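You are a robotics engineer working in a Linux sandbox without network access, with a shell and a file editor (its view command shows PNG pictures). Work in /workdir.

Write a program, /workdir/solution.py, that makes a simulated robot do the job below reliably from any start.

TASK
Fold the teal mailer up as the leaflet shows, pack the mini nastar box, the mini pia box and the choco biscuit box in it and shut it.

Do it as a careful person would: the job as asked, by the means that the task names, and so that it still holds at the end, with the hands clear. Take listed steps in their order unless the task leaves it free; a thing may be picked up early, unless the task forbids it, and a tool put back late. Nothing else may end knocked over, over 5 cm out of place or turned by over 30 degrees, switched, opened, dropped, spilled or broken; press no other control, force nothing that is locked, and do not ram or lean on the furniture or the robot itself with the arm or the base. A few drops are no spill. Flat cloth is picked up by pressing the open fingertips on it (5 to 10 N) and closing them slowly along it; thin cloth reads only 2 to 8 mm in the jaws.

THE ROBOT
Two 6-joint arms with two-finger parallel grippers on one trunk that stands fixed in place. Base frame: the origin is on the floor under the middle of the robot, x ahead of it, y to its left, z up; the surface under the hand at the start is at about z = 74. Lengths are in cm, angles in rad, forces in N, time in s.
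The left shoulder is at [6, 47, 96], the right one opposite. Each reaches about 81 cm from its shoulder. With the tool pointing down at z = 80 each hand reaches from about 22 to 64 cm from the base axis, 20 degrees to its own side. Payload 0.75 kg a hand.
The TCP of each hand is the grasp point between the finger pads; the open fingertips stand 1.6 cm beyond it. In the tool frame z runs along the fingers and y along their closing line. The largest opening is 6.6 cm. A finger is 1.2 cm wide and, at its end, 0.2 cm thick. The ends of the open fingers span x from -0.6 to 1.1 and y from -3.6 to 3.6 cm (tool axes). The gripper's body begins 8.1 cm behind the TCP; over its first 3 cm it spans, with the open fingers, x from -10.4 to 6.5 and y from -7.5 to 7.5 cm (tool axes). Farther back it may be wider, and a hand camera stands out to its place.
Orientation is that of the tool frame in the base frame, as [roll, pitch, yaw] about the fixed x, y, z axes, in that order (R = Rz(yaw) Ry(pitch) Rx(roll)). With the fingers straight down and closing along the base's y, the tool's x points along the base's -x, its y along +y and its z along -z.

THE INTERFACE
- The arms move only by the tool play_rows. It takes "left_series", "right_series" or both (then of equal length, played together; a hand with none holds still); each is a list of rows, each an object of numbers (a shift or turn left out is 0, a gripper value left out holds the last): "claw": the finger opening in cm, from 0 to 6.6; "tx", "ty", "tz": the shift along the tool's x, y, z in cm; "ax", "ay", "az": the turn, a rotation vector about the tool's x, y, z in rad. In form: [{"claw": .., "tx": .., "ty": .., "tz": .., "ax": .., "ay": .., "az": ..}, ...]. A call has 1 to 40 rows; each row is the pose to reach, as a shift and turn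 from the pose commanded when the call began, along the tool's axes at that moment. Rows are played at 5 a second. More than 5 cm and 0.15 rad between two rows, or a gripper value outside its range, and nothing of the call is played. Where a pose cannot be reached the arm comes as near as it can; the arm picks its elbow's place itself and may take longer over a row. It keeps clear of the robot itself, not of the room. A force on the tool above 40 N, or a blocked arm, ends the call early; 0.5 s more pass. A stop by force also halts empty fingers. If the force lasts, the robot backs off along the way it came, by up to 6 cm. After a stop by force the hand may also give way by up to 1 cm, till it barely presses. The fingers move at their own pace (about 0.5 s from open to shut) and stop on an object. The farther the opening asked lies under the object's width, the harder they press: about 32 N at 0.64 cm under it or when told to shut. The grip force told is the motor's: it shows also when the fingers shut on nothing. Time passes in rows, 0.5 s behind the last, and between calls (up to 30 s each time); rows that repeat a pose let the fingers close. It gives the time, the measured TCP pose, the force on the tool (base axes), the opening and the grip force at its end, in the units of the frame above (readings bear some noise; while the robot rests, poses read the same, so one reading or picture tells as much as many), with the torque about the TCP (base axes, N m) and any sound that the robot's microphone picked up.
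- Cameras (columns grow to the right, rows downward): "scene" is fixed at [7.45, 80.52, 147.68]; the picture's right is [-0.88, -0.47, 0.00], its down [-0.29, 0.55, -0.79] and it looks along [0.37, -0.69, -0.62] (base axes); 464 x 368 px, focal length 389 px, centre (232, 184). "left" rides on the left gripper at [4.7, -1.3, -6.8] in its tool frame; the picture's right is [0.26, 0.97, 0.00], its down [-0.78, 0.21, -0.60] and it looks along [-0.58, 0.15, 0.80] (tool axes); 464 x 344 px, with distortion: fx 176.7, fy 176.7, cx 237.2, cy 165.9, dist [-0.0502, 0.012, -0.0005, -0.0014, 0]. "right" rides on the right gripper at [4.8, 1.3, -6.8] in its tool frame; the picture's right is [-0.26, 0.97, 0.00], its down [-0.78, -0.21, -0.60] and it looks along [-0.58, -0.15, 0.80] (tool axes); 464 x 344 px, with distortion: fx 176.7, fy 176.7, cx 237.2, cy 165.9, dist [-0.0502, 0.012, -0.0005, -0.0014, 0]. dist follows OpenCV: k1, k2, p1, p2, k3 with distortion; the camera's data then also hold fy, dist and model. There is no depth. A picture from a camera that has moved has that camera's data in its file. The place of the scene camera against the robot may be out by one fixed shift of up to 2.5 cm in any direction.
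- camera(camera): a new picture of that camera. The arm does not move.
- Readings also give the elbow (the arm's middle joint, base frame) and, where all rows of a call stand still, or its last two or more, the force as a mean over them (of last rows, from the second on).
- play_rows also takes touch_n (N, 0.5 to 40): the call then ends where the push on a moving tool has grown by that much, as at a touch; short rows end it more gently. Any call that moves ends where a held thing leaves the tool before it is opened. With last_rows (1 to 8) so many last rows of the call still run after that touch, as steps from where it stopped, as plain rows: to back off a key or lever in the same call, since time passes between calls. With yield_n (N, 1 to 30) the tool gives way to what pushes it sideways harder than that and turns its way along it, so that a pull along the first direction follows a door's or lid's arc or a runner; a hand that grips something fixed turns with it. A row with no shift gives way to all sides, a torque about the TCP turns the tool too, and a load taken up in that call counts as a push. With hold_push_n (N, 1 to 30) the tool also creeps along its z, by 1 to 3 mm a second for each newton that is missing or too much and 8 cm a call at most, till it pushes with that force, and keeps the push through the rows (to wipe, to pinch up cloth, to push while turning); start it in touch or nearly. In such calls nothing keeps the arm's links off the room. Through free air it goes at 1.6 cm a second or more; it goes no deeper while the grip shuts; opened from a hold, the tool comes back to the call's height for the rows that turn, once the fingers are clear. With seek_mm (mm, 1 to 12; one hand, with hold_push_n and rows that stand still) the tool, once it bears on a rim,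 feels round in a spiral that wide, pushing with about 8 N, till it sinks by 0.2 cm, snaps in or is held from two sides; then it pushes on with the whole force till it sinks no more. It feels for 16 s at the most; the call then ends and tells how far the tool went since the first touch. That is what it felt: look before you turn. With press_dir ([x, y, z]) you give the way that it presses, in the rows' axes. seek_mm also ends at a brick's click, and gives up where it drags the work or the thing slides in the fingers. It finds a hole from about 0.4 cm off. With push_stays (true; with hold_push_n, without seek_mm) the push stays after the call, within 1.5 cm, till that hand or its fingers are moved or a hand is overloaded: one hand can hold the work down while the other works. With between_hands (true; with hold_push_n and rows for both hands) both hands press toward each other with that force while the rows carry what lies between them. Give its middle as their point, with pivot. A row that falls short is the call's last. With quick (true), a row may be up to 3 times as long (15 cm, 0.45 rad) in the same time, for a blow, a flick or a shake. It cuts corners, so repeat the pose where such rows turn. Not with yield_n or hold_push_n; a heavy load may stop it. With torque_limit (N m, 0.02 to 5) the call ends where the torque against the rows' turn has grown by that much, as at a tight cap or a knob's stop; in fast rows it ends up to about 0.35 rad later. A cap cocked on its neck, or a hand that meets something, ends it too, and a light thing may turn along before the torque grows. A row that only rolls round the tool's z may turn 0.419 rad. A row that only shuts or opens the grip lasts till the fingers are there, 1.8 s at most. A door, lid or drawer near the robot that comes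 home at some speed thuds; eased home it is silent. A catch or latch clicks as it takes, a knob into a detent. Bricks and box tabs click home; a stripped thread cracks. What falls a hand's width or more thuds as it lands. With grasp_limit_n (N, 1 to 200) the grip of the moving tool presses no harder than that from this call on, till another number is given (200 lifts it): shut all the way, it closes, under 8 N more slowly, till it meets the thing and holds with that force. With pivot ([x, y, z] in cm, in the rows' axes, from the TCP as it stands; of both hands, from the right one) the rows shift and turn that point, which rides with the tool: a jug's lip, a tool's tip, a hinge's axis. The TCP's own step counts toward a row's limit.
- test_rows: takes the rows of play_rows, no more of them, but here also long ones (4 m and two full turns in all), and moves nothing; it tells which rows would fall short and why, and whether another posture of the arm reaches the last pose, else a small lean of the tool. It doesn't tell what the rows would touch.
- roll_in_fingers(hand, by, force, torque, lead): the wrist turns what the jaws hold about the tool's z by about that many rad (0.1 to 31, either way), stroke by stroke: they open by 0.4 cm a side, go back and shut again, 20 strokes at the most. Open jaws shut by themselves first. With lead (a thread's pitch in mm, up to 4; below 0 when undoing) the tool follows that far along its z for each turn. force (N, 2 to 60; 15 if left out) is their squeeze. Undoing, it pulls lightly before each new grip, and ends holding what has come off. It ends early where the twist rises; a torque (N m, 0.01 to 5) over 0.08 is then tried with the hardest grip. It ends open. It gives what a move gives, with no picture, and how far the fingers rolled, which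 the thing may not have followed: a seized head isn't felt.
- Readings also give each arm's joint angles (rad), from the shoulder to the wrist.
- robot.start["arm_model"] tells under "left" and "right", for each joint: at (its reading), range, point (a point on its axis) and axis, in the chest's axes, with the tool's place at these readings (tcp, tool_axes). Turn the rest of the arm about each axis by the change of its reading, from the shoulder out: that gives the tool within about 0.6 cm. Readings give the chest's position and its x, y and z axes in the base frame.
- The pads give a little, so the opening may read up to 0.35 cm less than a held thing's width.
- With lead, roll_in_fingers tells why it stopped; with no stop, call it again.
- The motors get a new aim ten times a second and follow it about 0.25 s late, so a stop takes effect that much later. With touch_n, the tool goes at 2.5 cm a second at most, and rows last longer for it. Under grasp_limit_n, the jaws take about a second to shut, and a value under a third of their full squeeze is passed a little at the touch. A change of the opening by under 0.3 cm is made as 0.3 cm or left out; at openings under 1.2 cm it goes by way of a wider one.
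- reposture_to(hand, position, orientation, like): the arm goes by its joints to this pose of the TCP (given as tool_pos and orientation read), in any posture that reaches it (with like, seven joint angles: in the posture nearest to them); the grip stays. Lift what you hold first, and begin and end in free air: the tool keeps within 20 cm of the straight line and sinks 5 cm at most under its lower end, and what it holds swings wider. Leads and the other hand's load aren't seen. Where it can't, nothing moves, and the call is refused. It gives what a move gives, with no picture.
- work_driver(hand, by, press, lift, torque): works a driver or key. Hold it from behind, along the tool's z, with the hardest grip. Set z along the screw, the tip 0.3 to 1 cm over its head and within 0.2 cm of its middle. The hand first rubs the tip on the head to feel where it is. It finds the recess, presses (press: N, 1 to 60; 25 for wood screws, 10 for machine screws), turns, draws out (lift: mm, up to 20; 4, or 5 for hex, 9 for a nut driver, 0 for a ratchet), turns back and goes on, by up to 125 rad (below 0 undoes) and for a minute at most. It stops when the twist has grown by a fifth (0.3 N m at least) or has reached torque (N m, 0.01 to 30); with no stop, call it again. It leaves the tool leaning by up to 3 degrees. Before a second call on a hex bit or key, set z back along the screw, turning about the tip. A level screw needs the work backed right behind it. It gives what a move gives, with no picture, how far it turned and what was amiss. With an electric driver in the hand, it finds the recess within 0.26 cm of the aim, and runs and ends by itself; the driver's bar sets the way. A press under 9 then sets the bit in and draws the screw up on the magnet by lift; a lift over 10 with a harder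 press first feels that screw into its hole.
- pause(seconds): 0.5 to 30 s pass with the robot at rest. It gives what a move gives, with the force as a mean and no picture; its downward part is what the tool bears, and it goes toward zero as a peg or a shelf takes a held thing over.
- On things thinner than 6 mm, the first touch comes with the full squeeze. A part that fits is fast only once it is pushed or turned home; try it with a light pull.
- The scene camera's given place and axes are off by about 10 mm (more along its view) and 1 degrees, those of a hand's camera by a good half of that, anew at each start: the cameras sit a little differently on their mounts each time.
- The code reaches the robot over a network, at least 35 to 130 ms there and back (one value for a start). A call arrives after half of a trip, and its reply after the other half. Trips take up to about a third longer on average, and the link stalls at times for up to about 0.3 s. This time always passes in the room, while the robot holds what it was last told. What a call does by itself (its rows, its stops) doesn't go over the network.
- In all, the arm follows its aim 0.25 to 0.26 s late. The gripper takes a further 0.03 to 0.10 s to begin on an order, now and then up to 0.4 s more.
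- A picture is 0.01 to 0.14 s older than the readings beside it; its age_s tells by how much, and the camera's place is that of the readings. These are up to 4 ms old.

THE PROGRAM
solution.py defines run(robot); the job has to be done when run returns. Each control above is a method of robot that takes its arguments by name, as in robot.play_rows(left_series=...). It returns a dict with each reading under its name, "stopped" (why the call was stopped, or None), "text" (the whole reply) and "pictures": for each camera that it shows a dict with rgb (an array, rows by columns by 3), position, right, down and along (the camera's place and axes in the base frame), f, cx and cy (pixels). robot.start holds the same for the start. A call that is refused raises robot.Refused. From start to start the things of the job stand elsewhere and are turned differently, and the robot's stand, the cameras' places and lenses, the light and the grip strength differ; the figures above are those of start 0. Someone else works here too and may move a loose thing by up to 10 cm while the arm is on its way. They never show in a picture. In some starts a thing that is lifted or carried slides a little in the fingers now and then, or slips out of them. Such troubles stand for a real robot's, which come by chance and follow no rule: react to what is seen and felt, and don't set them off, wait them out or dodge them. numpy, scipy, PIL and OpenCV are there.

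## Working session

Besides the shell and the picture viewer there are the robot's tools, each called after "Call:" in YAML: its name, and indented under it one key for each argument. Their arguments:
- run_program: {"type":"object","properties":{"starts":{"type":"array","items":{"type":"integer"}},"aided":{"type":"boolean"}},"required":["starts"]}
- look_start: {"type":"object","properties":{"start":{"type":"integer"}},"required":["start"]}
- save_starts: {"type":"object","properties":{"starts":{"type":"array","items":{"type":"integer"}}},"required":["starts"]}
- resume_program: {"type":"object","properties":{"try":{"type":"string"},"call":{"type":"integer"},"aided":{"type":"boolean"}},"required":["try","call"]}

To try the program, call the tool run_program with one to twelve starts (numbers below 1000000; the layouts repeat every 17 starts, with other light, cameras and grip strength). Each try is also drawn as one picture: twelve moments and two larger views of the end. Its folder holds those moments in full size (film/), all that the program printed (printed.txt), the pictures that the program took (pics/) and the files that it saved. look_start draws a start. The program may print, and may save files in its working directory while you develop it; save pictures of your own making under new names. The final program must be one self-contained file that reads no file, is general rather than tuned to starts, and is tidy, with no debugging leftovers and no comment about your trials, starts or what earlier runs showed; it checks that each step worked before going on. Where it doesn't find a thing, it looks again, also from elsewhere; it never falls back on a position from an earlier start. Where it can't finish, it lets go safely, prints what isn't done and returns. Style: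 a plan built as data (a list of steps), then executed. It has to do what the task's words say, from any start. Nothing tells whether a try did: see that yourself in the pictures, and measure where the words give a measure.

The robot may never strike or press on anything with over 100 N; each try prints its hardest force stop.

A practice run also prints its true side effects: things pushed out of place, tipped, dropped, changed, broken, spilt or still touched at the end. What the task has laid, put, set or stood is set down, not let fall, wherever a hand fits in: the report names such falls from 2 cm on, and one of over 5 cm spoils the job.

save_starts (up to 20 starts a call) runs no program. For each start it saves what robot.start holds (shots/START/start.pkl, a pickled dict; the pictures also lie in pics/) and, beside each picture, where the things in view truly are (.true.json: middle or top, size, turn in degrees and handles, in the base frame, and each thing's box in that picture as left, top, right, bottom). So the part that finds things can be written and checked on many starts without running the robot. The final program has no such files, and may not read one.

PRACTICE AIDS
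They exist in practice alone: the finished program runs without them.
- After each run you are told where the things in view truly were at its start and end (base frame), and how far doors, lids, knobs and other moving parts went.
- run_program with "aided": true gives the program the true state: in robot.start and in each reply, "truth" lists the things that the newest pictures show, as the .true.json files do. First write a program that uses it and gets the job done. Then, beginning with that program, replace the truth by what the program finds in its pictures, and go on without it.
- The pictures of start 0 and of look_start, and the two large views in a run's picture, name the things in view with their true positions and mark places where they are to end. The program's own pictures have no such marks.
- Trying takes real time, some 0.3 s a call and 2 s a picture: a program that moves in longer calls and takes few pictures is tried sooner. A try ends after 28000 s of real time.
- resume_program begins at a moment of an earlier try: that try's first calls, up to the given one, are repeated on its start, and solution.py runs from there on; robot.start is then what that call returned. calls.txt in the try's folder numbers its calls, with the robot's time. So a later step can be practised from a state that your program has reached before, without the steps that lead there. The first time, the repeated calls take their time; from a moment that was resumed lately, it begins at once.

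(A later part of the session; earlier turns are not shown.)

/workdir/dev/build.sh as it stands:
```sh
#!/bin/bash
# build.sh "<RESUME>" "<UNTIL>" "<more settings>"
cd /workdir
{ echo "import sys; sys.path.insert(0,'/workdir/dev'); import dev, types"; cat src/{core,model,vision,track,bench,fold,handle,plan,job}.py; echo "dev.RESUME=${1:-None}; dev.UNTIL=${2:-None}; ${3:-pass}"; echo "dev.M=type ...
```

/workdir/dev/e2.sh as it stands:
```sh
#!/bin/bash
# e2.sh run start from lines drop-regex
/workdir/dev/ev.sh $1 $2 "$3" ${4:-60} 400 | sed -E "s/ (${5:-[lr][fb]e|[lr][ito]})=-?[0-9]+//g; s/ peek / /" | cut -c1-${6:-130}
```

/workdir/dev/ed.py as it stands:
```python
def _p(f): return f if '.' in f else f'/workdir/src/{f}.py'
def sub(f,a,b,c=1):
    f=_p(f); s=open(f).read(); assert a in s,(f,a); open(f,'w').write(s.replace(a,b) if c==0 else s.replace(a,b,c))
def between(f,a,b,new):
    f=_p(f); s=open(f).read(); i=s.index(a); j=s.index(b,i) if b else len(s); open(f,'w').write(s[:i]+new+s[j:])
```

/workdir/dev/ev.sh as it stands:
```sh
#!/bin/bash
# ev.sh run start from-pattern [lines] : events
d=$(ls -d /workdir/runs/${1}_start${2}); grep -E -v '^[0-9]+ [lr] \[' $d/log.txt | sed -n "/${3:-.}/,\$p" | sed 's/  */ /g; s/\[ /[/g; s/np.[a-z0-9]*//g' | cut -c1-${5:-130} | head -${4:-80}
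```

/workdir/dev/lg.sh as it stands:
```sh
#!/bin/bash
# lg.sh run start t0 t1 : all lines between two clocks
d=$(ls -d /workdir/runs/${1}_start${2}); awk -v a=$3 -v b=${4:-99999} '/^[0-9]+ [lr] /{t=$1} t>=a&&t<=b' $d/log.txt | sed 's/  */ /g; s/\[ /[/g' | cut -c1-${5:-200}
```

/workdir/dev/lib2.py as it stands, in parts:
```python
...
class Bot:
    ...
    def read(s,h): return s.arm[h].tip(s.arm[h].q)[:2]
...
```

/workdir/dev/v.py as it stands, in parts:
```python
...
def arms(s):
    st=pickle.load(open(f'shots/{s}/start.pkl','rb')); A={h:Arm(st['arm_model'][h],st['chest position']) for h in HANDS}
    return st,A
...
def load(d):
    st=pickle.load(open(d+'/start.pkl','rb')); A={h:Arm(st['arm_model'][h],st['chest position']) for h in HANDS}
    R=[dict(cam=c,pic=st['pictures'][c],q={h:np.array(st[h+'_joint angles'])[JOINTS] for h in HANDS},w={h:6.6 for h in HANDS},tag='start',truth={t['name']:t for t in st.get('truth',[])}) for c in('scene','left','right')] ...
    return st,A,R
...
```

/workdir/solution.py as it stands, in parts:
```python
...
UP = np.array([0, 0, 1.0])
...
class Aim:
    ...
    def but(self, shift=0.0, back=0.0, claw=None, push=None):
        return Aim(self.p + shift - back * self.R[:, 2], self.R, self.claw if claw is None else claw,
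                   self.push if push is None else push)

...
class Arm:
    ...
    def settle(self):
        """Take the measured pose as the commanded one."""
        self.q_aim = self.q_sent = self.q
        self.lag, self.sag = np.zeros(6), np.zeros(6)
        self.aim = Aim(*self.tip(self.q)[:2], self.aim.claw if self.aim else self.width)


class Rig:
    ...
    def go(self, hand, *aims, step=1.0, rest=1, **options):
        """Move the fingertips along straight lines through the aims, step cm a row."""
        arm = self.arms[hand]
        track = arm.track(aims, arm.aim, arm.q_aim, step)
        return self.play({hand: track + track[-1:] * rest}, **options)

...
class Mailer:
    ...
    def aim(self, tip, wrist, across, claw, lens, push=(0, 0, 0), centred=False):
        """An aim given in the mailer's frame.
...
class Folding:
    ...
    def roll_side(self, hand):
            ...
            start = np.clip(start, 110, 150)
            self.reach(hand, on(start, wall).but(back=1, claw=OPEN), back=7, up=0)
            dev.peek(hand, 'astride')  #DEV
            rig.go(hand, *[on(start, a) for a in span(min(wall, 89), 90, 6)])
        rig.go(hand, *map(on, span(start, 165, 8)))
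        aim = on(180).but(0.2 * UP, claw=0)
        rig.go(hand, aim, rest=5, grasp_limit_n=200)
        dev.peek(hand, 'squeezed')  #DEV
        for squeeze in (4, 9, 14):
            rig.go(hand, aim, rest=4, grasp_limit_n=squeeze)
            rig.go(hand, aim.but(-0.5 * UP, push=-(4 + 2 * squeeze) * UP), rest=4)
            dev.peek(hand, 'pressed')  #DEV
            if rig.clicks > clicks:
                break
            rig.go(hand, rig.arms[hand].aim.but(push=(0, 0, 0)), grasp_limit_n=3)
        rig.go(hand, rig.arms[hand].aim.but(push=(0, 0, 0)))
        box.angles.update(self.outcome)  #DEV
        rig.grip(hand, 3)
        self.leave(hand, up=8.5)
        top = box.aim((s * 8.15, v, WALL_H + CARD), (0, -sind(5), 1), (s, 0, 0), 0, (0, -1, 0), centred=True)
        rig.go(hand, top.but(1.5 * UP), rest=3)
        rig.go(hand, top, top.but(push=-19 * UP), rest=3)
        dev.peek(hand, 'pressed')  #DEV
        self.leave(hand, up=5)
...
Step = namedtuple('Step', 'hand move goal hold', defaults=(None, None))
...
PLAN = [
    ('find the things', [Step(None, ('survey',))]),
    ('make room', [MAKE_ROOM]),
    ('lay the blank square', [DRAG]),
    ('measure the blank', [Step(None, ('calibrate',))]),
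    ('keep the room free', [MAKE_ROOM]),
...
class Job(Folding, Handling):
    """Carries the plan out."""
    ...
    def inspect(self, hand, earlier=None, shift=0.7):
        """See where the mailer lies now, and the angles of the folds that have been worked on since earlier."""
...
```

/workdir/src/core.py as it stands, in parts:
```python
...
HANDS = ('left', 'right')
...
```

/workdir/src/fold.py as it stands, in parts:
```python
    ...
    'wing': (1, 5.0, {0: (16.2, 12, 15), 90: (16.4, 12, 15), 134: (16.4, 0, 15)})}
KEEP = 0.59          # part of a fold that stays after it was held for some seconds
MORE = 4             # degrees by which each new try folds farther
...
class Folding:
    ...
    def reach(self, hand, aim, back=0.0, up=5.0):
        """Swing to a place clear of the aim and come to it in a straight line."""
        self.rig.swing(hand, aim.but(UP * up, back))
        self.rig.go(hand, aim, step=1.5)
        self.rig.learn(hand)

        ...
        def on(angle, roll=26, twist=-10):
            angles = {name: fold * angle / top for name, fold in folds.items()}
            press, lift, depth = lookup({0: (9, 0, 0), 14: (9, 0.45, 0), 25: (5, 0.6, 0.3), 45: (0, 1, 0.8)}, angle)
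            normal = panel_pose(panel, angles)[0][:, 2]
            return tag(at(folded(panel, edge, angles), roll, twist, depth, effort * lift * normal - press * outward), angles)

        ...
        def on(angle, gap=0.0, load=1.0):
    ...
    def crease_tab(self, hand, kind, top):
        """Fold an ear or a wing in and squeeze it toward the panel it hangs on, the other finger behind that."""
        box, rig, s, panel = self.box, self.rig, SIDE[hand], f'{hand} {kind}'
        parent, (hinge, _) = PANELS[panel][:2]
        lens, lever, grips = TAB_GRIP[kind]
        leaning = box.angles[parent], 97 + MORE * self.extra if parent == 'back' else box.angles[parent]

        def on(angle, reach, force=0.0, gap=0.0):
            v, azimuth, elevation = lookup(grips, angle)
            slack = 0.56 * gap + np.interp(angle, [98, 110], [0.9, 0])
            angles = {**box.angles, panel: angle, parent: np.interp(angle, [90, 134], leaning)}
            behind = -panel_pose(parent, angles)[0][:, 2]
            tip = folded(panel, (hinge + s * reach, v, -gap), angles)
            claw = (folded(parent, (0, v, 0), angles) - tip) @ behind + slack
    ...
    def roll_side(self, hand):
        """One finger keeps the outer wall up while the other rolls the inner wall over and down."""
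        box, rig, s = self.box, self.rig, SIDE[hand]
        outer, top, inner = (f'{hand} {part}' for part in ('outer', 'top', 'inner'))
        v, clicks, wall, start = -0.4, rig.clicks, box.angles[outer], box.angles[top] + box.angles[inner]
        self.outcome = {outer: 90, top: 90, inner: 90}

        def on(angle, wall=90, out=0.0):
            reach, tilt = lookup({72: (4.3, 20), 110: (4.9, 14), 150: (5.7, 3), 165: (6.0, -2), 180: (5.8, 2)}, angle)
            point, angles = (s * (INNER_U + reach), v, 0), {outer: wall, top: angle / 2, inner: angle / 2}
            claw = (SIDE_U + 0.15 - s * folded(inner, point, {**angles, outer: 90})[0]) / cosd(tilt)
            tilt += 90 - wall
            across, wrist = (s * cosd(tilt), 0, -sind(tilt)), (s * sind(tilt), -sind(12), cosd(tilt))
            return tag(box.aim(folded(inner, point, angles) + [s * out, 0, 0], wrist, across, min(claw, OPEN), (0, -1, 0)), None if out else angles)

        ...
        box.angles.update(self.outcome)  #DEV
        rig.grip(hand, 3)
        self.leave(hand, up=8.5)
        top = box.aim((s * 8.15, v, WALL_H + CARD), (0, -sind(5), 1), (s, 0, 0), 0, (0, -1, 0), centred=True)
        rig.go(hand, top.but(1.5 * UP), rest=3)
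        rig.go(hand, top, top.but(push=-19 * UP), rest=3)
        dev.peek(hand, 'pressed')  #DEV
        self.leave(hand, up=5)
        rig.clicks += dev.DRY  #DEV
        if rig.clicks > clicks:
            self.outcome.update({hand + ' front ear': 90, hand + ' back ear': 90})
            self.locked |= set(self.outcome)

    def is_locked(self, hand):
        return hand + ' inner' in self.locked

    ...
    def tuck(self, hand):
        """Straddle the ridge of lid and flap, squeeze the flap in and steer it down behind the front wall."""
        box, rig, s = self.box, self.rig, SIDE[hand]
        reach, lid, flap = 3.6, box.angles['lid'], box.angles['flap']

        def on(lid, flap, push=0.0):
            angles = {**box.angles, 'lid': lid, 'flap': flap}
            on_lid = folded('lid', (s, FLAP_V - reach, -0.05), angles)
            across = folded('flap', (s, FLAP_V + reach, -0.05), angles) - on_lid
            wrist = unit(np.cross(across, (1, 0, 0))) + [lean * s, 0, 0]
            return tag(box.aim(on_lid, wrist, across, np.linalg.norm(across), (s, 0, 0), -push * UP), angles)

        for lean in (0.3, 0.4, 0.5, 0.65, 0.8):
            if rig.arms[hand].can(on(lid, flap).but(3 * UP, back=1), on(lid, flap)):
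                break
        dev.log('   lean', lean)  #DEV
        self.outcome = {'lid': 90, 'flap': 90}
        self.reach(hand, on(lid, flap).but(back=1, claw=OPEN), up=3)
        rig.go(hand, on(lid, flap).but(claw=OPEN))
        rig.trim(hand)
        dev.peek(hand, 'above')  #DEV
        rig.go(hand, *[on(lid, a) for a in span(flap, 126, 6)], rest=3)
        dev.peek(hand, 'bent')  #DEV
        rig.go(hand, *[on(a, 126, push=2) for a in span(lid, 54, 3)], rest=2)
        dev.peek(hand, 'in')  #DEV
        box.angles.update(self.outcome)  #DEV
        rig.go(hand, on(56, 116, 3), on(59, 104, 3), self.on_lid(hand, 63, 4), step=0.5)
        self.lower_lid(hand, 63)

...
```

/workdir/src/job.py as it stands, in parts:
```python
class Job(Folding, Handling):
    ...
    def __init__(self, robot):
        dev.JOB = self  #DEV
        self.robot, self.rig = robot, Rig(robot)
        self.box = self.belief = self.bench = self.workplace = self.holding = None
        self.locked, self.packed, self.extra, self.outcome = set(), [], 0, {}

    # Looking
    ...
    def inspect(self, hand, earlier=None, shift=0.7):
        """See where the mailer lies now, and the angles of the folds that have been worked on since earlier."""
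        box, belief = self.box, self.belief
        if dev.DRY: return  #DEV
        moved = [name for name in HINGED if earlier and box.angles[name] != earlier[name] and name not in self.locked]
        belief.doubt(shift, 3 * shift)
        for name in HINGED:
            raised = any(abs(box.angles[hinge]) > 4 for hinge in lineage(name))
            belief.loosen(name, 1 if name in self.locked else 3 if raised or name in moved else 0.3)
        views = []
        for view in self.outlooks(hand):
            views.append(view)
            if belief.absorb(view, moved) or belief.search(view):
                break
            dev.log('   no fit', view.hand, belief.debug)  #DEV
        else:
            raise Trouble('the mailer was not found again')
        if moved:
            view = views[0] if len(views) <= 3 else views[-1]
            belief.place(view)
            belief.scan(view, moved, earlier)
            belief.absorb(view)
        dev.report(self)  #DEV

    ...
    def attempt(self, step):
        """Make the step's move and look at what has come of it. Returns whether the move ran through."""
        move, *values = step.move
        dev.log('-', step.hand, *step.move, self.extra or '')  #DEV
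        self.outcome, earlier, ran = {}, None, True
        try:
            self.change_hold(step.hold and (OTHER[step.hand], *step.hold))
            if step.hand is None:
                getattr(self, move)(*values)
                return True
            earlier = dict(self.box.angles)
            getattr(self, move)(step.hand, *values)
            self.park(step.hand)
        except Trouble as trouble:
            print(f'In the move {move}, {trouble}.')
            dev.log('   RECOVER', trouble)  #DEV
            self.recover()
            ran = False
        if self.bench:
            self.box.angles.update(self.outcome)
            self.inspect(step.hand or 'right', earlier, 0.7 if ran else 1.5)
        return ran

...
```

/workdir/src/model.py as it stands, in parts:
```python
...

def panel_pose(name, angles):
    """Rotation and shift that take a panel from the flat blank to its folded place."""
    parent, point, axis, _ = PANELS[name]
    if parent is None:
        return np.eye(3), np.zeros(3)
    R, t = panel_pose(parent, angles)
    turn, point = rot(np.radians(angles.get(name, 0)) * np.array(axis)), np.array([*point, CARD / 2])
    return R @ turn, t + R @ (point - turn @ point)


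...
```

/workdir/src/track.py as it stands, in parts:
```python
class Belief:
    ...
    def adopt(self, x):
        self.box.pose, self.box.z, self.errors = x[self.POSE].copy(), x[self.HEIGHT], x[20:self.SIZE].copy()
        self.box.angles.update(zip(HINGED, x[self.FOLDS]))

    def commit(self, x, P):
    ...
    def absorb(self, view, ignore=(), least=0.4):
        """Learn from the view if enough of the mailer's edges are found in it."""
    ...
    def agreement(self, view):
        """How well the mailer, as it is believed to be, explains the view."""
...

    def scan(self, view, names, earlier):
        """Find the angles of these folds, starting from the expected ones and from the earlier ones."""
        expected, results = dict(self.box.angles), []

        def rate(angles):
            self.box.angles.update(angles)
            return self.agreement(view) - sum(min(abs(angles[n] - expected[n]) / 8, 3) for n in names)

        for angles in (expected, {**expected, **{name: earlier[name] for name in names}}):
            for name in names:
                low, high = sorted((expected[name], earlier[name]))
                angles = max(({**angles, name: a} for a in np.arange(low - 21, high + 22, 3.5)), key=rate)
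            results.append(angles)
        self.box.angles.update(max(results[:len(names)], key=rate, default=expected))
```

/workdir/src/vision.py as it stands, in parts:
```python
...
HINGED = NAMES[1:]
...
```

```bash
cd /workdir && dev/e2.sh 053 17 'fold the right back' 70 'xx' 140
```

```text
== fold the right back ear in at 580.5
- right crease_tab back ear 158 
 see 0.85 412 front=88 back=88 lid=-34 lfe=-15 lbe=-20 rfe=-8 rbe=-38 [37.1 -1.7 -88.7] [0.3 0. 0.3] !rfe=-15
 see 0.90 434 front=89 back=87 lid=-35 lfe=-15 lbe=-22 rfe=-8 rbe=-38 [37.3 -1.6 -88.5] [0.4 0.1 0.3] !lbe=-36 !rfe=-15
 r in back=93 front=91 lbe=-36 lfe=-15 lid=-36 rbe=143 rfe=-15 rw=2 [36.8 -1.7 -89.4] tilt 1
 r down back=92 front=91 lbe=-36 lfe=-15 lid=-35 rbe=161 rfe=-15 rw=4 [36.8 -1.7 -89.4] tilt 2
 see 0.88 447 front=89 back=86 lid=-35 lfe=-14 lbe=-22 rfe=-15 rbe=95 [37.1 -1.7 -89.2] [0.3 0. 0.2] !lbe=-36
== fold the right front ear in at 624.4
- right crease_tab front ear 158 
 r in back=86 front=90 lbe=-36 lfe=-15 rbe=95 rfe=145 rw=1 [36.9 -1.6 -88.8] 
 r down back=86 front=89 lbe=-36 lfe=-15 rbe=95 rfe=159 [37. -1.6 -88. ] 
 see 0.92 452 front=89 back=86 lid=-35 lfe=-15 lbe=-24 rfe=94 rbe=96 [37.3 -1.5 -87.7] [0.3 0.1 0.3] !lbe=-36
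== fold the left back ear in at 653.3
- left crease_tab back ear 158 
 see 0.77 385 front=89 back=85 lid=-34 lfe=-16 lbe=-26 rfe=94 rbe=96 [37.3 -1.6 -88. ] [0.3 0.1 0.4]
 see 0.86 387 front=89 back=85 lid=-33 lfe=-16 lbe=-30 rfe=94 rbe=95 rw=3 [37.4 -1.6 -88.2] [0.4 0. 0.5]
 l in back=92 front=91 lbe=140 lfe=-15 lw=2 lid=-36 rbe=95 rfe=93 [37. -1.7 -88.9] tilt 2
 l down back=90 front=92 lbe=162 lfe=-15 lw=3 lid=-36 rbe=95 rfe=93 [36.9 -1.7 -88.7] tilt 2
 see 1.02 403 front=90 back=86 lid=-34 lfe=-16 lbe=96 rfe=94 rbe=96 [37.3 -1.7 -88. ] [0.4 0. 0.7]
== fold the left front ear in at 697.6
- left crease_tab front ear 158 
 l in back=86 front=90 lbe=95 lfe=142 lw=1 rbe=95 rfe=93 [37. -1.7 -89.2] 
 l down back=86 front=90 lbe=95 lfe=165 rbe=95 rfe=93 [37.1 -1.9 -90.2] 
 see 1.00 413 front=89 back=86 lid=-35 lfe=97 lbe=96 rfe=94 rbe=95 [37.5 -1.8 -89.8] [0.4 0. 0.4]
== roll the left side wall over the ears at 726.2
- left pry left inner (-23.92, -2) (-1, 0) (0, -1) 1 {'left top': 14, 'left inner': 46} 2.2 
 l pried back=86 front=90 lbe=95 lfe=95 li=16 lo=6 lt=36 lw=1 rbe=95 rfe=93 [37.2 -2.1 -90.8] 
 see 0.97 417 front=90 back=86 lid=-36 lfe=98 lbe=96 li=26 rfe=94 rbe=95 [37.6 -2.1 -90.3] [0.3 0. 0.5] !li=5
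- left raise_side 
 l under back=86 front=90 lbe=95 lfe=95 li=6 lo=5 lt=20 rbe=95 rfe=93 [37.2 -2.1 -90.8] 
 l up back=86 front=90 lbe=95 lfe=95 li=2 lo=88 lt=14 lw=1 rbe=95 rfe=93 [37.1 -2. -90.2] 
 see 0.89 408 front=90 back=85 lid=-35 lfe=97 lbe=96 lo=48 lt=3 li=19 rfe=93 rbe=96 [37.4 -2. -89.6] [0.3 -0.1 0.4] !lt=16 !li=5
- left roll_side 
 ['stopped in row 13 (left hand): the held thing left the tool; the commanded pose is now the measured one']
 l squeezed back=86 front=90 lbe=90 lfe=90 li=110 lo=90 lt=70 lw=1 rbe=95 rfe=93 [37.1 -2. -90. ] 
 ['heard: click']
 l pressed back=88 front=90 lbe=89 lfe=89 li=99 lo=90 lt=82 lw=1 rbe=95 rfe=93 [36.9 -1.8 -89.1] 
 ['stopped in row 5 (left hand): the held thing left the tool; the commanded pose is now the measured one']
 l pressed back=88 front=90 lbe=89 lfe=89 li=84 lo=90 lt=95 lw=1 rbe=95 rfe=93 [36.9 -1.8 -89. ] 
 see 1.01 333 front=89 back=88 lid=-35 rfe=93 rbe=96 [37.3 -1.9 -88.8] [0.4 -0.1 0.2]
== roll the right side wall over the ears at 817.8
- right pry right inner (23.92, -2) (1, 0) (0, -1) 1 {'right top': 14, 'right inner': 46} 2.2 
 see 0.92 390 front=89 back=89 lid=-36 rfe=94 rbe=96 [37.3 -1.8 -88.8] [0.3 0. 0.2]
 see 0.90 386 front=89 back=89 lid=-36 rfe=94 rbe=96 [37.3 -2. -89.3] [0.3 0.1 0.5]
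 r pried front=90 lbe=89 lfe=89 li=85 lo=90 lt=95 rbe=95 rfe=93 ri=1 rt=1 [37.1 -1.9 -88.8] 
 see 0.92 391 front=89 back=89 lid=-37 rfe=94 rbe=96 rt=8 [37.4 -1.9 -88.7] [0.3 -0. 0.1]
- right pry right inner (23.92, -2) (1, 0) (0, -1) 1 {'right top': 14, 'right inner': 46} 2.2 1
 r pried front=90 lbe=89 lfe=89 li=85 lo=90 lt=95 rbe=95 rfe=93 ri=15 ro=6 rt=36 [37.1 -1.7 -87.8] 
 see 0.87 391 front=89 back=89 lid=-37 rfe=94 rbe=96 rt=24 ri=-3 [37.5 -1.7 -87.9] [0.3 0. 0. ] !ri=4
- right raise_side 
 r under back=89 front=90 lbe=89 lfe=89 li=85 lo=90 lt=95 rfe=93 ri=5 ro=5 rt=20 [37.1 -1.7 -88. ] 
 r up front=90 lbe=89 lfe=89 li=85 lo=90 lt=95 rfe=93 ri=2 ro=88 rt=14 rw=1 [37.1 -1.8 -88.2] 
 see 0.90 348 front=89 back=89 lid=-36 rfe=94 rbe=96 ro=49 ri=17 [37.4 -1.7 -88.6] [0.4 0.1 0.3] !rt=15 !ri=4
- right roll_side 
 r squeezed front=90 lbe=89 lfe=89 li=85 lo=90 lt=95 rbe=90 rfe=90 ri=109 ro=90 rt=71 [37. -1.8 -88.8] 
 ['heard: click']
 r pressed front=90 lbe=89 lfe=89 li=85 lo=90 lt=95 rbe=89 rfe=89 ri=99 ro=90 rt=82 [37. -1.8 -88.9] 
 ['stopped in row 5 (right hand): the held thing left the tool; the commanded pose is now the measured one']
 r pressed front=90 lfe=89 li=84 lo=90 lt=95 rbe=90 rfe=89 ri=84 ro=90 rt=95 rw=1 [37. -1.9 -89. ] 
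 see 0.88 317 front=89 back=89 lid=-36 [37.3 -1.8 -88.8] [0.3 0.2 0.1]
== end at 952.4
```

```bash
cd /workdir && python3 - <<'E'
exec(open('dev/ed.py').read())
sub('fold','97 + MORE * self.extra if','100 + MORE * self.extra if')
between('track','    def scan(self',None,'''    def scan(self, view, names, guesses):
        """Find the angles of these folds, starting from the expected ones and from each of the other guesses."""
        expected, results = dict(self.box.angles), []

        def rate(angles):
            self.box.angles.update(angles)
            return self.agreement(view) - sum(min(abs(angles[n] - expected[n]) / 8, 3) for n in names)

        for guess in [{}, *guesses][:1 if len(names) == 1 else None]:
            angles = {**expected, **{name: guess[name] for name in names if name in guess}}
            for name in names:
                known = [other[name] for other in (expected, *guesses) if name in other]
                values = np.arange(min(max(known) + 21, FARTHEST.get(name.split()[-1], 180)), min(known) - 22, -3.5)
                angles = max(({**angles, name: a} for a in values), key=rate)
            results.append(angles)
        self.box.angles.update(max(results, key=rate))
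''')
sub('track','''        self.box.angles.update(zip(HINGED, x[self.FOLDS]))
''','''        self.box.angles.update((name, min(angle, farthest(name))) for name, angle in zip(HINGED, x[self.FOLDS]))
''')
sub('track',"FARTHEST.get(name.split()[-1], 180)","farthest(name)")
sub('model','''def panel_pose(name, angles):''','''def farthest(name):
    """The angle at which a panel is stopped by the others."""
    return {'lid': 91.5, 'outer': 91}.get(name.split()[-1], 180)


def panel_pose(name, angles):''')
sub('job','''            belief.scan(view, moved, earlier)
            belief.absorb(view)
''','''            belief.scan(view, moved, [earlier, *self.otherwise])
            belief.absorb(view)
        for side in HANDS:
            if box.angles[side + ' outer'] > 78 and box.angles[side + ' top'] + box.angles[side + ' inner'] > 158:
                parts = {f'{side} {part}': 90 for part in ('outer', 'top', 'inner', 'front ear', 'back ear')}
                box.angles.update(parts)
                self.locked |= set(parts)
''')
sub('job','''        self.locked, self.packed, self.extra, self.outcome = set(), [], 0, {}
''','''        self.locked, self.packed, self.extra = set(), [], 0
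        self.outcome, self.otherwise = {}, []       # fold angles that a move should leave, and that it may leave
''')
sub('job',"self.outcome, earlier, ran = {}, None, True","self.outcome, self.otherwise, earlier, ran = {}, [], None, True")
sub('fold','''        self.outcome = {outer: 90, top: 90, inner: 90}
''','''        self.outcome, self.otherwise = {outer: 90, top: 90, inner: 90}, [{outer: 52, top: 44, inner: 64}]
''')
between('fold','        rig.clicks += dev.DRY','    def is_locked','''
''')
sub('fold','''        self.outcome = {'lid': 90, 'flap': 90}
        self.reach(hand, on(lid, flap)''','''        self.outcome, self.otherwise = SHUT, AJAR
        self.reach(hand, on(lid, flap)''')
sub('fold','''        self.outcome = {'lid': 90, 'flap': 90}
''','''        self.outcome, self.otherwise = SHUT, AJAR
''')
sub('fold','''KEEP = 0.59 ''','''SHUT, AJAR = {'lid': 91, 'flap': 89}, [{'lid': 77, 'flap': 101}, {'lid': 60, 'flap': 112}, {'lid': 50, 'flap': 78}]
KEEP = 0.59 ''')
sub('job','''        if dev.DRY: return  #DEV
        moved =''','''        if dev.DRY: return dev.dry_lock(self)  #DEV
        moved =''')
open('dev/dev.py','a').write('''
def dry_lock(job):
    for side in ('left','right'):
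        if job.box.angles[side+' outer']>78 and job.box.angles[side+' top']+job.box.angles[side+' inner']>158:
            parts={f'{side} {part}': 90 for part in ('outer','top','inner','front ear','back ear')}; job.box.angles.update(parts); job.locked|=set(parts)
''')
E
grep -n "^[0-9]* [lr] \|peek\|see" runs/050_start17/log.txt | awk '/squeezed/{f=1} f' | sed -n 1,26p | cut -c1-110; awk '$2>815 && $2<835' runs/050_start17/calls.txt | tr '\n' ';'
```

```text
348:  peek l squeezed back=80 front=90 lbe=90 lfe=90 li=112 lo=90 lt=68 lw=1 rbe=94 rfe=93 [ 37.   -2.  -90.1]
349:793 l [-8.5 -0.4 1.8] e 0.07 0.59 0.19 F 9 6 -3 w 0.91 
350:795 l [-8.5 -0.4 1.3] e -0.07 -0.11 -0.90 F 7 2 5 w 0.98 
351:  peek l pressed back=80 front=90 lbe=90 lfe=90 li=109 lo=90 lt=71 lw=1 rbe=94 rfe=93 [ 36.9  -1.9 -89.1] 
352:797 l [-8.5 -0.4 1.3] e -0.07 -0.11 -0.90 F 3 1 -2 w 0.97 
353:798 l [-8.5 -0.4 1.8] e -0.22 -0.41 -1.06 F 12 4 -12 w 0.9 
354:802 l [-8.5 -0.4 1.3] e -0.27 -0.51 -1.10 F 1 -2 17 w 0.92 
355:  peek l pressed back=80 front=89 lbe=90 lfe=90 li=109 lo=90 lt=71 lw=1 rbe=94 rfe=93 [ 36.8  -1.6 -88.1] 
356:804 l [-8.5 -0.4 1.3] e -0.26 -0.48 -1.03 F 1 -3 -1 w 0.94 
357:806 l [-8.5 -0.4 1.8] e -0.34 -0.56 -1.17 F 10 4 -13 w 0.88 
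358:809 l [-8.5 -0.4 1.3] e -0.40 -0.63 -1.07 F 2 -2 25 w 0.89 
359:  peek l pressed back=80 front=89 lbe=90 lfe=90 li=108 lo=90 lt=72 lw=1 rbe=94 rfe=93 [ 36.7  -1.5 -87.8] 
360:812 l [-8.5 -0.4 1.3] e -0.37 -0.56 -1.01 F -2 -4 -2 w 0.94 
361:813 l [-8.5 -0.4 1.3] e -0.36 -0.54 -1.01 F -2 -3 -2 w 0.94 
362:815 l [-8.5 -0.4 1.3] e -0.67 -0.13 -1.00 F -1 -1 -2 w 3.04 
363:816 l [-8.5 -0.4 9.8] e -0.26 0.29 -0.10 F -1 0 -5 w 3.04 
364:818 l [-8.2 -0.4 9.1] e -0.25 0.26 0.02 F -8 -6 0 w 0.0 
365:821 l [-8.2 -0.4 7.6] e -0.03 0.41 0.15 F 3 2 22 w 0.0 
366:  peek l pressed back=80 front=89 lbe=92 lfe=89 li=73 lo=51 lt=45 lw=1 rbe=94 rfe=93 [ 36.7  -1.5 -88.1] 
367:824 l [-8.2 -0.4 12.6] e -0.27 0.24 -0.32 F 0 -0 -4 w 0.0 
368:827 l [-21.0 -3.0 15.0] e 0.08 -0.17 -0.04 F 3 6 -3 w 6.58 
369:  see 0.80 363 front=89 back=88 lid=-43 lfe=96 lbe=95 lo=64 lt=96 li=91 rfe=95 rbe=92 [ 37.9  -1.5 -87.2] 
371:831 l [-22.7 -0.4 11.6] e -0.14 -0.01 0.17 F -1 0 -4 w 4.87 
372:832 l [-22.7 -0.4 8.6] e -0.05 0.10 -0.15 F 1 2 4 w 4.87 
373:838 l [-7.7 -0.4 1.8] e 3.15 0.20 6.16 F 6 3 3 w 4.34 STOP stopped in row 26 (left hand): the force on the
376:839 l [-4.6 -0.2 8.0] e -0.11 0.03 -0.07 F 7 3 2 w 4.34 
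361 816.4 s play_rows;362 818.0 s play_rows;363 821.0 s play_rows;364 821.0 s camera;365 823.6 s play_rows;366 827.0 s play_rows;367 827.1 s camera;368 830.9 s play_rows;369 832.1 s play_rows;
```

```bash
cd /workdir && python3 - <<'E'
exec(open('dev/ed.py').read())
sub('fold','''        for squeeze in (4, 9, 14):''','''        for squeeze in (4, 8, 13):''')
sub('fold','''            rig.go(hand, rig.arms[hand].aim.but(push=(0, 0, 0)), grasp_limit_n=3)
''','''            rig.go(hand, aim.but(-UP, claw=1.5), rest=2)
            rig.go(hand, aim.but(0.6 * UP, claw=1.5), aim.but(claw=1.5))
''')
E
cat > dev/x1.py <<'E'
def _fix(self):
    self.rig.arms['left'].settle()
    self.box.angles.update({'left outer':49,'left top':0,'left inner':18})
    earlier=dict(self.box.angles)
    self.box.angles.update({'left outer':90,'left top':90,'left inner':90}); self.otherwise=[{'left outer':52,'left top':44,'left inner':64}]
    self.inspect('left',earlier)
Job.fix=_fix
_i=[t for t,_ in PLAN].index('roll the left side wall over the ears')
PLAN[_i:]=[(PLAN[_i][0],[Step(None,('fix',),None,None)]),('again',PLAN[_i][1])]
_ch=Job.change_hold
Job.change_hold=lambda self,w: w and _ch(self,w)
E
dev/build.sh "('050_start17','roll the left side wall over the ears')" None "dev.PEEK=True"; cat dev/x1.py >> solution.py
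```

```text
(no output)
```

Call:
resume_program:
  try: "050_start17"
  call: 367
  aided: true

```text
start 17: the program ran to its end; ended at 1144 s after 185 calls; force stops 1, the hardest at 40 N; side effects: none; picture: runs/054_start17/film.png
truly, at the start (base frame, cm): teal mailer middle [29.2, -5.7, 74.1], turned -84.0 degrees; mini nastar box middle [46.1, 26.9, 74.8], turned -18.0 degrees; teal mailer inside top [29.6, -5.6, 74.3], turned -84.0 degrees; mini pia box middle [57.4, -21.1, 74.8], turned -151.0 degrees; choco biscuit box middle [48.9, -38.7, 74.8], turned 165.0 degrees; teal mailer left back ear middle [36.5, 5.8, 74.1], turned to 0.0 degrees (shut 90.0, open 0.0); teal mailer right inner wall middle [31.2, -25.9, 74.1], turned to 0.0 degrees (shut 90.0, open 0.0); teal mailer left wall top middle [27.6, 10.7, 74.1], turned to 0.0 degrees (shut 90.0, open 0.0); teal mailer right wall top middle [30.8, -22.1, 74.1], turned to 0.0 degrees (shut 90.0, open 0.0); teal mailer left outer wall middle [28.0, 6.8, 74.1], turned to -0.0 degrees (shut 90.0, open 0.0); teal mailer left inner wall middle [27.2, 14.6, 74.1], turned to 0.0 degrees (shut 90.0, open 0.0); teal mailer right back ear middle [38.6, -15.4, 74.1], turned to 0.0 degrees (shut 90.0, open 0.0); teal mailer right outer wall middle [30.4, -18.1, 74.1], turned to -0.0 degrees (shut 90.0, open 0.0); teal mailer left lid wing middle [44.9, 6.3, 74.1], turned to 0.0 degrees (shut 90.0, open 0.0); teal mailer right lid wing middle [47.0, -14.3, 74.1], turned to 0.0 degrees (shut 90.0, open 0.0); teal mailer left front ear middle [19.8, 4.1, 74.1], turned to -0.0 degrees (shut 90.0, open 0.0)
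truly, at the end (base frame, cm): teal mailer middle [37.0, -2.6, 74.1], turned -90.0 degrees; mini nastar box middle [45.7, 33.9, 74.8], turned 0.0 degrees; teal mailer inside top [37.4, -2.6, 74.3], turned -90.0 degrees; mini pia box middle [57.7, -28.2, 74.8], turned 90.0 degrees; choco biscuit box middle [48.9, -38.7, 74.8], turned 165.0 degrees; teal mailer left wall top middle [37.0, 11.2, 79.9], turned to 29.5 degrees (shut 90.0, open 0.0); teal mailer left inner wall middle [37.0, 8.2, 82.1], turned to 71.1 degrees (shut 90.0, open 0.0); teal mailer right inner wall middle [37.1, -23.0, 74.3], turned to -0.0 degrees (shut 90.0, open 0.0); teal mailer right lid wing middle [45.2, -12.9, 85.1], turned to 1.1 degrees (shut 90.0, open 0.0); teal mailer left lid wing middle [45.1, 7.8, 85.1], turned to 1.2 degrees (shut 90.0, open 0.0); teal mailer right wall top middle [37.1, -19.1, 74.2], turned to 0.0 degrees (shut 90.0, open 0.0); teal mailer left outer wall middle [37.0, 8.7, 76.9], turned to 48.2 degrees (shut 90.0, open 0.0); teal mailer right front ear middle [34.3, -11.3, 77.7], turned to 86.1 degrees (shut 90.0, open 0.0); teal mailer left front ear middle [34.2, 5.9, 77.7], turned to 89.5 degrees (shut 90.0, open 0.0); teal mailer right outer wall middle [37.1, -15.1, 74.2], turned to 0.5 degrees (shut 90.0, open 0.0); teal mailer right back ear middle [40.0, -11.0, 77.8], turned to 93.4 degrees (shut 90.0, open 0.0)
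truly, parts that move: teal mailer left back ear turns from 90 (shut) to 0 (open) degrees: 0 at the start, -35.6 to 163 on the way, 91.7 at the end; teal mailer right inner wall turns from 90 (shut) to 0 (open) degrees: 0 at the start, 0 to 0 on the way, -0 at the end; teal mailer left wall top turns from 90 (shut) to 0 (open) degrees: 0 at the start, 0 to 80.2 on the way, 29.5 at the end; teal mailer right wall top turns from 90 (shut) to 0 (open) degrees: 0 at the start, 0 to 0.1 on the way, 0 at the end; teal mailer left outer wall turns from 90 (shut) to 0 (open) degrees: -0 at the start, -0 to 90.4 on the way, 48.2 at the end; teal mailer left inner wall turns from 90 (shut) to 0 (open) degrees: 0 at the start, 0 to 122.4 on the way, 71.1 at the end; teal mailer right back ear turns from 90 (shut) to 0 (open) degrees: 0 at the start, -35.6 to 159.3 on the way, 93.4 at the end; teal mailer right outer wall turns from 90 (shut) to 0 (open) degrees: -0 at the start, -0 to 1 on the way, 0.5 at the end
In the move roll_side, a hand was stopped.
Could not again: it did not work in 6 tries. Not done: again
```

```bash
cd /workdir && dev/lg.sh 054 17 0 99999 140 | sed -E 's/ ([lr][fb]e)=-?[0-9]+//g' | head -70
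```

```text
== roll the left side wall over the ears at 827.1
- None fix 
 see 0.81 333 front=89 back=88 lid=-44 lo=50 lt=80 li=52 [37.9 -1.4 -87.4] [1.2 0.9 0.5] !back=80 !lid=-36 !lfe=
== again at 827.1
- left roll_side 
830 l [-15.4 -2.0 9.7] e -0.26 0.24 0.02 F -1 2 2 w 6.58 
832 l [-10.3 -0.6 5.1] e -0.03 0.09 0.06 F -4 -5 7 w 6.59 
 peek l astride back=80 front=89 li=70 lo=56 lt=46 lw=1 [36.7 -1.6 -88.1] 
835 l [-6.6 -0.4 3.9] e -0.28 1.21 2.47 F -0 0 1 w 4.98 STOP stopped in row 8 (left hand): the held thing left the tool; the commanded pose 
 ['stopped in row 8 (left hand): the held thing left the tool; the commanded pose is now the measured one']
836 r [3.6 -5.8 5.1] e 0.50 0.37 -0.41 F -0 2 14 w 0.22 
837 l [-6.6 -0.4 3.9] e -0.02 1.24 2.57 F -19 -5 25 w 4.94 
838 l [-7.7 -0.4 1.8] e 1.51 1.40 4.80 F 5 3 -0 w 5.54 STOP stopped in row 4 (left hand): the force on the tool passed its limit at 40 N (th
 ['stopped in row 4 (left hand): the force on the tool passed its limit at 40 N (the readings are from after the stop); the commanded pose i
 RECOVER a hand was stopped
839 l [-6.2 1.0 6.6] e 0.02 -0.11 -0.13 F 4 3 0 w 5.56 
841 l [-7.1 -0.3 13.4] e -0.11 -0.08 -0.15 F 7 5 -2 w 5.56 
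842 l [-7.1 -0.3 14.3] e -0.31 -0.28 -0.44 F -1 -0 -5 w 5.56 
845 l [-21.0 -3.0 15.0] e 0.06 -0.14 -0.02 F 3 5 -2 w 6.56 
846 r [4.2 -5.3 4.7] e 0.04 -0.10 -0.03 F 2 -2 -0 w 2.99 
848 r [7.7 -5.3 10.7] e -0.00 -0.44 -0.24 F -4 5 -3 w 2.99 
849 r [7.7 -5.3 14.3] e 0.01 -0.51 -0.15 F 1 1 -4 w 2.99 
854 r [21.0 -3.0 15.0] e -0.23 -0.33 0.04 F -1 6 -3 w 6.59 
 see 0.99 329 front=89 back=90 lid=-37 lo=52 lt=23 li=55 [37.8 -2.3 -90.3] [0.4 0.1 0.3] !lfe=89 !lt=10 !li=67
- left roll_side 1
860 r [3.5 -5.0 11.1] e 0.05 0.01 -0.21 F 6 -4 2 w 3.98 
861 r [3.5 -5.0 5.1] e -0.07 0.09 -0.06 F 1 0 3 w 3.98 
863 r [3.5 -5.0 5.1] e -0.03 -0.03 -0.21 F -1 2 2 w 0.19 
865 r [3.5 -5.0 5.1] e -0.07 -0.08 -0.15 F -3 0 14 w 0.19 
 see 0.88 340 front=88 back=89 lid=-36 lo=51 lt=23 li=55 [37.8 -2.4 -90.5] [0.4 -0. 0.3] !lfe=89 !lt=10 !li=67
866 l [-16.5 -2.0 10.7] e -0.03 -0.22 -0.20 F -4 -4 3 w 6.56 
868 l [-11.1 -0.6 6.6] e 0.06 -0.08 0.03 F -4 -3 4 w 6.56 
 peek l astride back=88 front=89 li=82 lo=54 lt=17 lw=1 [37.4 -2.4 -90.9] 
871 l [-6.3 -0.4 5.6] e -0.05 0.27 0.12 F -10 -5 1 w 5.53 
873 l [-7.7 -0.4 1.8] e 0.05 0.51 0.48 F -7 -4 3 w 2.64 
875 l [-8.5 -0.4 1.8] e 0.14 0.51 0.19 F 9 7 -5 w 0.84 
 peek l squeezed back=88 front=89 li=122 lo=90 lt=58 lw=1 [37.5 -2.6 -91. ] 
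877 l [-8.5 -0.4 1.8] e 0.09 0.46 0.10 F 9 7 -5 w 0.92 
879 l [-8.5 -0.4 1.3] e 0.07 -0.10 -0.80 F 4 2 5 w 0.97 
 peek l pressed back=88 front=89 li=119 lo=90 lt=61 lw=1 [37.4 -2.5 -90.9] 
881 l [-8.5 -0.4 0.8] e 0.13 -0.03 -0.28 F -0 -1 0 w 1.6 
883 l [-8.5 -0.4 1.8] e 0.19 0.05 -0.00 F -4 -3 2 w 1.6 
885 l [-8.5 -0.4 1.8] e 0.12 0.10 0.00 F -3 -2 3 w 0.95 
888 l [-8.5 -0.4 1.3] e 0.01 -0.22 -1.00 F 4 2 11 w 0.94 
 peek l pressed back=88 front=90 li=119 lo=90 lt=61 lw=1 [37.4 -2.5 -90.9] 
890 l [-8.5 -0.4 0.8] e -0.05 -0.14 -0.55 F -1 -1 1 w 1.63 
892 l [-8.5 -0.4 1.8] e 0.23 0.08 0.01 F -1 -2 2 w 1.63 
894 l [-8.5 -0.4 1.8] e 0.08 0.02 -0.05 F 0 -1 3 w 0.85 
897 l [-8.5 -0.4 1.3] e -0.04 -0.25 -1.05 F 6 4 19 w 0.9 
 peek l pressed back=88 front=90 li=116 lo=90 lt=63 lw=1 [37.3 -2.5 -90.2] 
901 l [-8.5 -0.4 0.8] e -0.16 -0.13 -0.45 F -4 -3 1 w 1.5 
902 l [-8.5 -0.4 1.8] e 0.12 0.03 -0.11 F 0 -0 2 w 1.5 
903 l [-8.5 -0.4 1.8] e 0.12 0.03 -0.11 F -0 -1 1 w 1.5 
905 l [-8.5 -0.4 1.8] e 0.05 -0.00 -0.12 F -3 -2 1 w 3.01 
907 l [-8.5 -0.4 10.3] e -0.07 0.19 0.10 F 0 -0 -4 w 3.0 
908 l [-8.2 -0.4 9.1] e 0.12 0.01 0.29 F -8 -7 0 w 0.0 
911 l [-8.2 -0.4 7.6] e 0.11 0.11 0.03 F -1 -1 21 w 0.0 
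 peek l pressed back=88 front=90 li=85 lo=48 lt=35 lw=1 [37.3 -2.5 -90.6] 
914 l [-8.2 -0.4 12.6] e 0.19 0.19 0.03 F 0 -1 -4 w 0.0 
917 l [-21.0 -3.0 15.0] e -0.18 0.07 0.05 F 3 7 -3 w 6.59 
 see 0.88 346 front=89 back=89 lid=-35 lo=50 lt=6 li=97 [37.7 -2.3 -90.3] [0.4 0.1 0.3] !lfe=89 !lt=28 !li=71
- left roll_side 2
920 l [-16.8 -2.0 10.5] e 0.13 -0.11 -0.01 F 0 2 2 w 6.59 
922 l [-11.2 -0.6 6.5] e 0.05 -0.05 -0.04 F -5 -2 4 w 6.59 
 peek l astride back=88 front=90 li=72 lo=49 lt=29 lw=1 [37.3 -2.5 -90.8] 
925 l [-6.3 -0.4 5.6] e 0.08 -0.02 0.12 F -9 -5 1 w 5.51 
927 l [-7.7 -0.4 1.8] e 0.15 0.48 0.46 F -9 -4 3 w 2.52 
929 l [-8.5 -0.4 1.8] e 0.24 0.39 0.01 F 11 7 -6 w 0.84 
 peek l squeezed back=88 front=90 li=121 lo=90 lt=59 lw=1 [37.3 -2.6 -91. ] 
930 l [-8.5 -0.4 1.8] e 0.26 0.36 0.01 F 8 6 -5 w 0.92 
```

```bash
cd /workdir && ls shots | tr '\n' ' '; ls shots/0 shots/0/pics; python3 - <<'E'
import json,glob,pickle
f=glob.glob('shots/0/**/*.true.json',recursive=True)[0]; d=json.load(open(f)); print(type(d), (list(d)[:3] if isinstance(d,dict) else d[:1]))
import os
for r in sorted(glob.glob('runs/0[345]*/rec.pkl'))[:0]: pass
for s in range(17):
    L={}
    for f in glob.glob(f'shots/{s}/**/*.true.json',recursive=True):
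        d=json.load(open(f)); d=d if isinstance(d,list) else d.get('things',d.get('truth'))
        for t in d:
            if isinstance(t,dict) and 'mailer' not in t['name'] and 'box' not in t['name']: L[t['name']]=t
    print(s,[(t['name'],t.get('centre'),t.get('size'),t.get('yaw')) for t in L.values()])
E
```

```text
0 1 10 11 12 13 14 15 16 2 3 4 5 6 7 8 9 shots/0:
pics
start.pkl

shots/0/pics:
000_left.json
000_left.png
000_left.true.json
000_right.json
000_right.png
000_right.true.json
000_scene.json
000_scene.png
000_scene.true.json
<class 'dict'> ['time_s', 'things']
0 []
1 []
2 []
3 []
4 []
5 []
6 []
7 []
8 []
9 []
10 []
11 []
12 []
13 []
14 []
15 []
16 []
```

```bash
cd /workdir && cat dev/dry.py dev/drall.sh; cat dev/shape.py | head -50
```

```text
"""dry run: S=layout [W=x,y,yaw] python3 dev/dry.py"""
import sys,pickle,runpy,os,glob,numpy as np
os.chdir('/workdir'); sys.path[:0]=['/workdir','/workdir/dev']; import rect,dev
g=runpy.run_path('/workdir/solution.py'); S=int(os.environ.get('S',5)); M=dev.M
class Fake:
    Refused=KeyboardInterrupt
    def __init__(s):
        s.start=pickle.load(open(f'/workdir/shots/{S}/start.pkl','rb')); s.r=dict(s.start); s.r['text']=''; s.r['stopped']=None; s.T=rect.truth(S)
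    def dry(s,rig):
        for h,a in rig.arms.items():
            q=np.zeros(7); q[M.JOINTS]=a.q_aim; s.r[h+'_joint angles']=q; s.r[h+'_gripper_width']=a.aim.claw
    def play_rows(s,**k):
        s.r['clock']+=.5+.2*len(k.get('left_series',k.get('right_series'))); return dict(s.r)
    def camera(s,camera): return s.start
    def pause(s,seconds): s.r['clock']+=seconds; return dict(s.r)
def survey(self):
    V=[self.picture(c) for c in('scene','left','right')]; t=self.robot.T['teal mailer']; b=M.Mailer(*t['centre'][:2],t['yaw']); B=M.Belief(self.rig.arms,b)
    for v in V: B.absorb(v)
    for v in V: B.place(v)
    self.bench=M.Bench(V,b); self.bench.unseen=(M.MAP_Y<-58)|(M.MAP_Y>56); self.bench.fixtures&=(M.MAP_X>45)&(M.MAP_Y>-8); b.pose=np.array([*t['centre'][:2],t['yaw']],float); b.z=74.; b.angles={n:0. for n in b.angles}
    self.box=b; self.belief=B; B.absorb=B.touch=lambda *a,**k:True
    for a in self.rig.arms.values(): a.calibrate(np.zeros(6))
    for n in M.GOODS: t=self.robot.T.get(n,dict(centre=[40,-40],yaw=0)); self.bench.places[n]=np.array([*t['centre'][:2],t['yaw']],float)
    self.bench.find=lambda n,*a,**k:self.bench.places[n]
    for h in M.HANDS: self.retire(h)
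    self.tour(M.MIDDLE,M.SURVEY); self.workplace=np.array(eval(os.environ['W']),float) if 'W' in os.environ else self.choose_workplace(); dev.log('workplace',self.workplace)
M.Job.survey=survey; M.Rig.touch_down=lambda *a,**k:0; M.Rig.learn=lambda *a:0; dev.checkpoint=lambda n:dev.log('==',n)
D='/tmp/dry'+os.environ.get('D',''); os.makedirs(D,exist_ok=True); [os.remove(f) for f in glob.glob(D+'/*.png')]; f=Fake(); os.chdir(D); dev.DRY=True; dev.QUIET=True; dev.save=lambda:0; g['run'](f)
print(''.join(l for l in open('log.txt') if not l.startswith('==')),'dry time',f.r['clock'])
if dev.CLOUD: np.save('/tmp/cloud.npy',np.vstack(dev.CLOUD))
#!/bin/bash
cd /workdir; export OMP_NUM_THREADS=1 OPENBLAS_NUM_THREADS=1
echo ${@:-$(seq 0 16)} | tr ' ' '\n' | xargs -P2 -I{} sh -c 'S={} D=_{} TH=0.3 python3 dev/dry.py > /tmp/dr_{}.txt 2>&1'
for s in ${@:-$(seq 0 16)}; do echo "#$s $(grep -E '^workplace' /tmp/dr_$s.txt | tr -s ' ') carries $(grep -c carry /tmp/dr_$s.txt) drags $(grep -c 'None drag' /tmp/dr_$s.txt) $(grep -E 'TROUBLE|Error|dry time' /tmp/dr_$s.txt| tr '\n' ' ' | cut -c1-120)"; grep CLOSE /tmp/dr_$s.txt | grep -v 'inner:0' | cut -c1-110; done
"""dev only: gripper point cloud, clearance and drawing"""
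import numpy as np, cv2
from scipy.spatial import cKDTree
def _box(x,y,z,st=.8):
    g=[np.linspace(a,b,max(2,int((b-a)/st)+1)) for a,b in (x,y,z)]
    P=np.stack(np.meshgrid(*g),-1).reshape(-1,3)
    k=sum((P[:,i]==g[i][0])|(P[:,i]==g[i][-1]) for i in range(3))>0
    return P[k]
# tip frame: origin between the fingertips
BODY=np.vstack([_box((-2.1,1.7),(-7.6,7.6),(-11.7,-9.4)),_box((-4,1),(-2.6,2.6),(-16.3,-11.7)),_box((-10.9,-6.5),(-2.1,2.1),(-14.5,-10.8)),
  _box((-6.5,-4),(-1.5,1.5),(-15.3,-13)),_box((3.9,6.1),(-2.4,2.4),(-10.3,-8.2)),_box((-2.9,2.2),(-2.9,2.9),(-23,-16.3))])
_F=[]
for d in np.arange(0,9.2,.4):
    yi=np.interp(d,[0,5.4,9.2],[0,.65,.7]); yo=np.interp(d,[0,2,4,5.5,9.2],[.15,1.05,2,2.5,2.6]); x0=np.interp(d,[0,6.5,9.2],[-.5,-2.9,-2.2]); x1=np.interp(d,[0,6.5,9.2],[.5,2.4,1.8])
    for x in np.linspace(x0,x1,5): _F+=[(x,yi,-d),(x,yo,-d)]
FING=np.array(_F)
def cloud(p,R,w):
    f=FING+[0,w/2,0]; return np.vstack([f,f*[1,-1,1],BODY])@R.T+p
def armcloud(a,q,w):
    p,R,A,P=a.tip(q); C=cloud(p,R,w); wr=p-R[:,2]*21.7; el=P[2]
    d=(el-wr)/np.linalg.norm(el-wr); e1=np.cross(d,[0,0,1.]); e1/=np.linalg.norm(e1); e2=np.cross(d,e1)
    T=np.array([wr+d*t+3.2*(np.cos(k)*e1+np.sin(k)*e2) for t in np.arange(-2,28,2.) for k in np.arange(8)*np.pi/4])
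    return np.vstack([C,T])
def gap(A,B): return cKDTree(A).query(B)[0].min()
def standgap(C): 
    d=np.c_[C[:,0]-17,C[:,2]-83.5]; return np.where((d>0).all(1),np.linalg.norm(d,axis=1),d.max(1)).min()
def _rot(ax,a): return cv2.Rodrigues(np.array(ax,float)*np.radians(a))[0]
def panels(A):
    """A: dict of angles -> {name: polygon in mailer frame}"""
    out={}; I=(np.eye(3),np.zeros(3))
    def hinge(T,pt,ax,a):
        Q=_rot(ax,a); pt=np.array([*pt,.15]); return T[0]@Q,T[1]+T[0]@(pt-Q@pt)
    def put(n,T,poly): out[n]=np.c_[np.array(poly,float),np.full(len(poly),.15)]@T[0].T+T[1]
    g=lambda n:A.get(n,0)
    put('base',I,[(-8.83,-4.9),(8.83,-4.9),(8.83,4.9),(-8.83,4.9)])
    W={}
    for n,t in (('f',-1),('b',1)):
        W[n]=hinge(I,(0,4.9*t),(t,0,0),g(n+'w')); put(n+'w',W[n],[(-8.45,4.9*t),(8.45,4.9*t),(8.45,12.2*t),(-8.45,12.2*t)])
    L=hinge(W['b'],(0,12.19),(1,0,0),g('lid')); put('lid',L,[(-7.7,12.19),(7.7,12.19),(7.7,21.66),(-7.7,21.66)])
    put('tf',hinge(L,(0,21.66),(1,0,0),g('tf')),[(-7.2,21.66),(7.2,21.66),(7.2,26.3),(6.2,28.08),(5.2,28.35),(-5.2,28.35),(-6.2,28.08),(-7.2,26.3)])
    for m,s in (('l',-1),('r',1)):
        for n,t in (('f',-1),('b',1)):
            put(m+n+'e',hinge(W[n],(8.48*s,0),(0,-s,0),g(m+n+'e')),[(u*s,v*t) for u,v in [(8.48,5.2),(12.5,5.2),(12.86,5.6),(12.86,10.45),(10.3,11.9),(8.48,12)]])
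        T=hinge(I,(8.83*s,0),(0,-s,0),g(m+'ow')); put(m+'ow',T,[(8.83*s,-5),(16.12*s,-5),(16.12*s,5),(8.83*s,5)])
        T=hinge(T,(16.12*s,0),(0,-s,0),g(m+'wt')); put(m+'wt',T,[(16.12*s,-4.62),(16.8*s,-4.62),(16.8*s,4.62),(16.12*s,4.62)])
        T=hinge(T,(16.8*s,0),(0,-s,0),g(m+'iw')); put(m+'iw',T,[(16.8*s,-4.62),(23.92*s,-4.33),(23.92*s,4.33),(16.8*s,4.62)])
        put(m+'lw',hinge(L,(7.68*s,0),(0,-s,0),g(m+'lw')),[(u*s,v) for u,v in [(7.68,12.45),(9.3,12.8),(10.7,13.5),(12.3,14.7),(14,16.5),(14,18.7),(7.68,21.03)]])
    return out
def views(items,S=9):
    """items: list of (points or polygon in mailer frame, colour, is_polygon)"""
```

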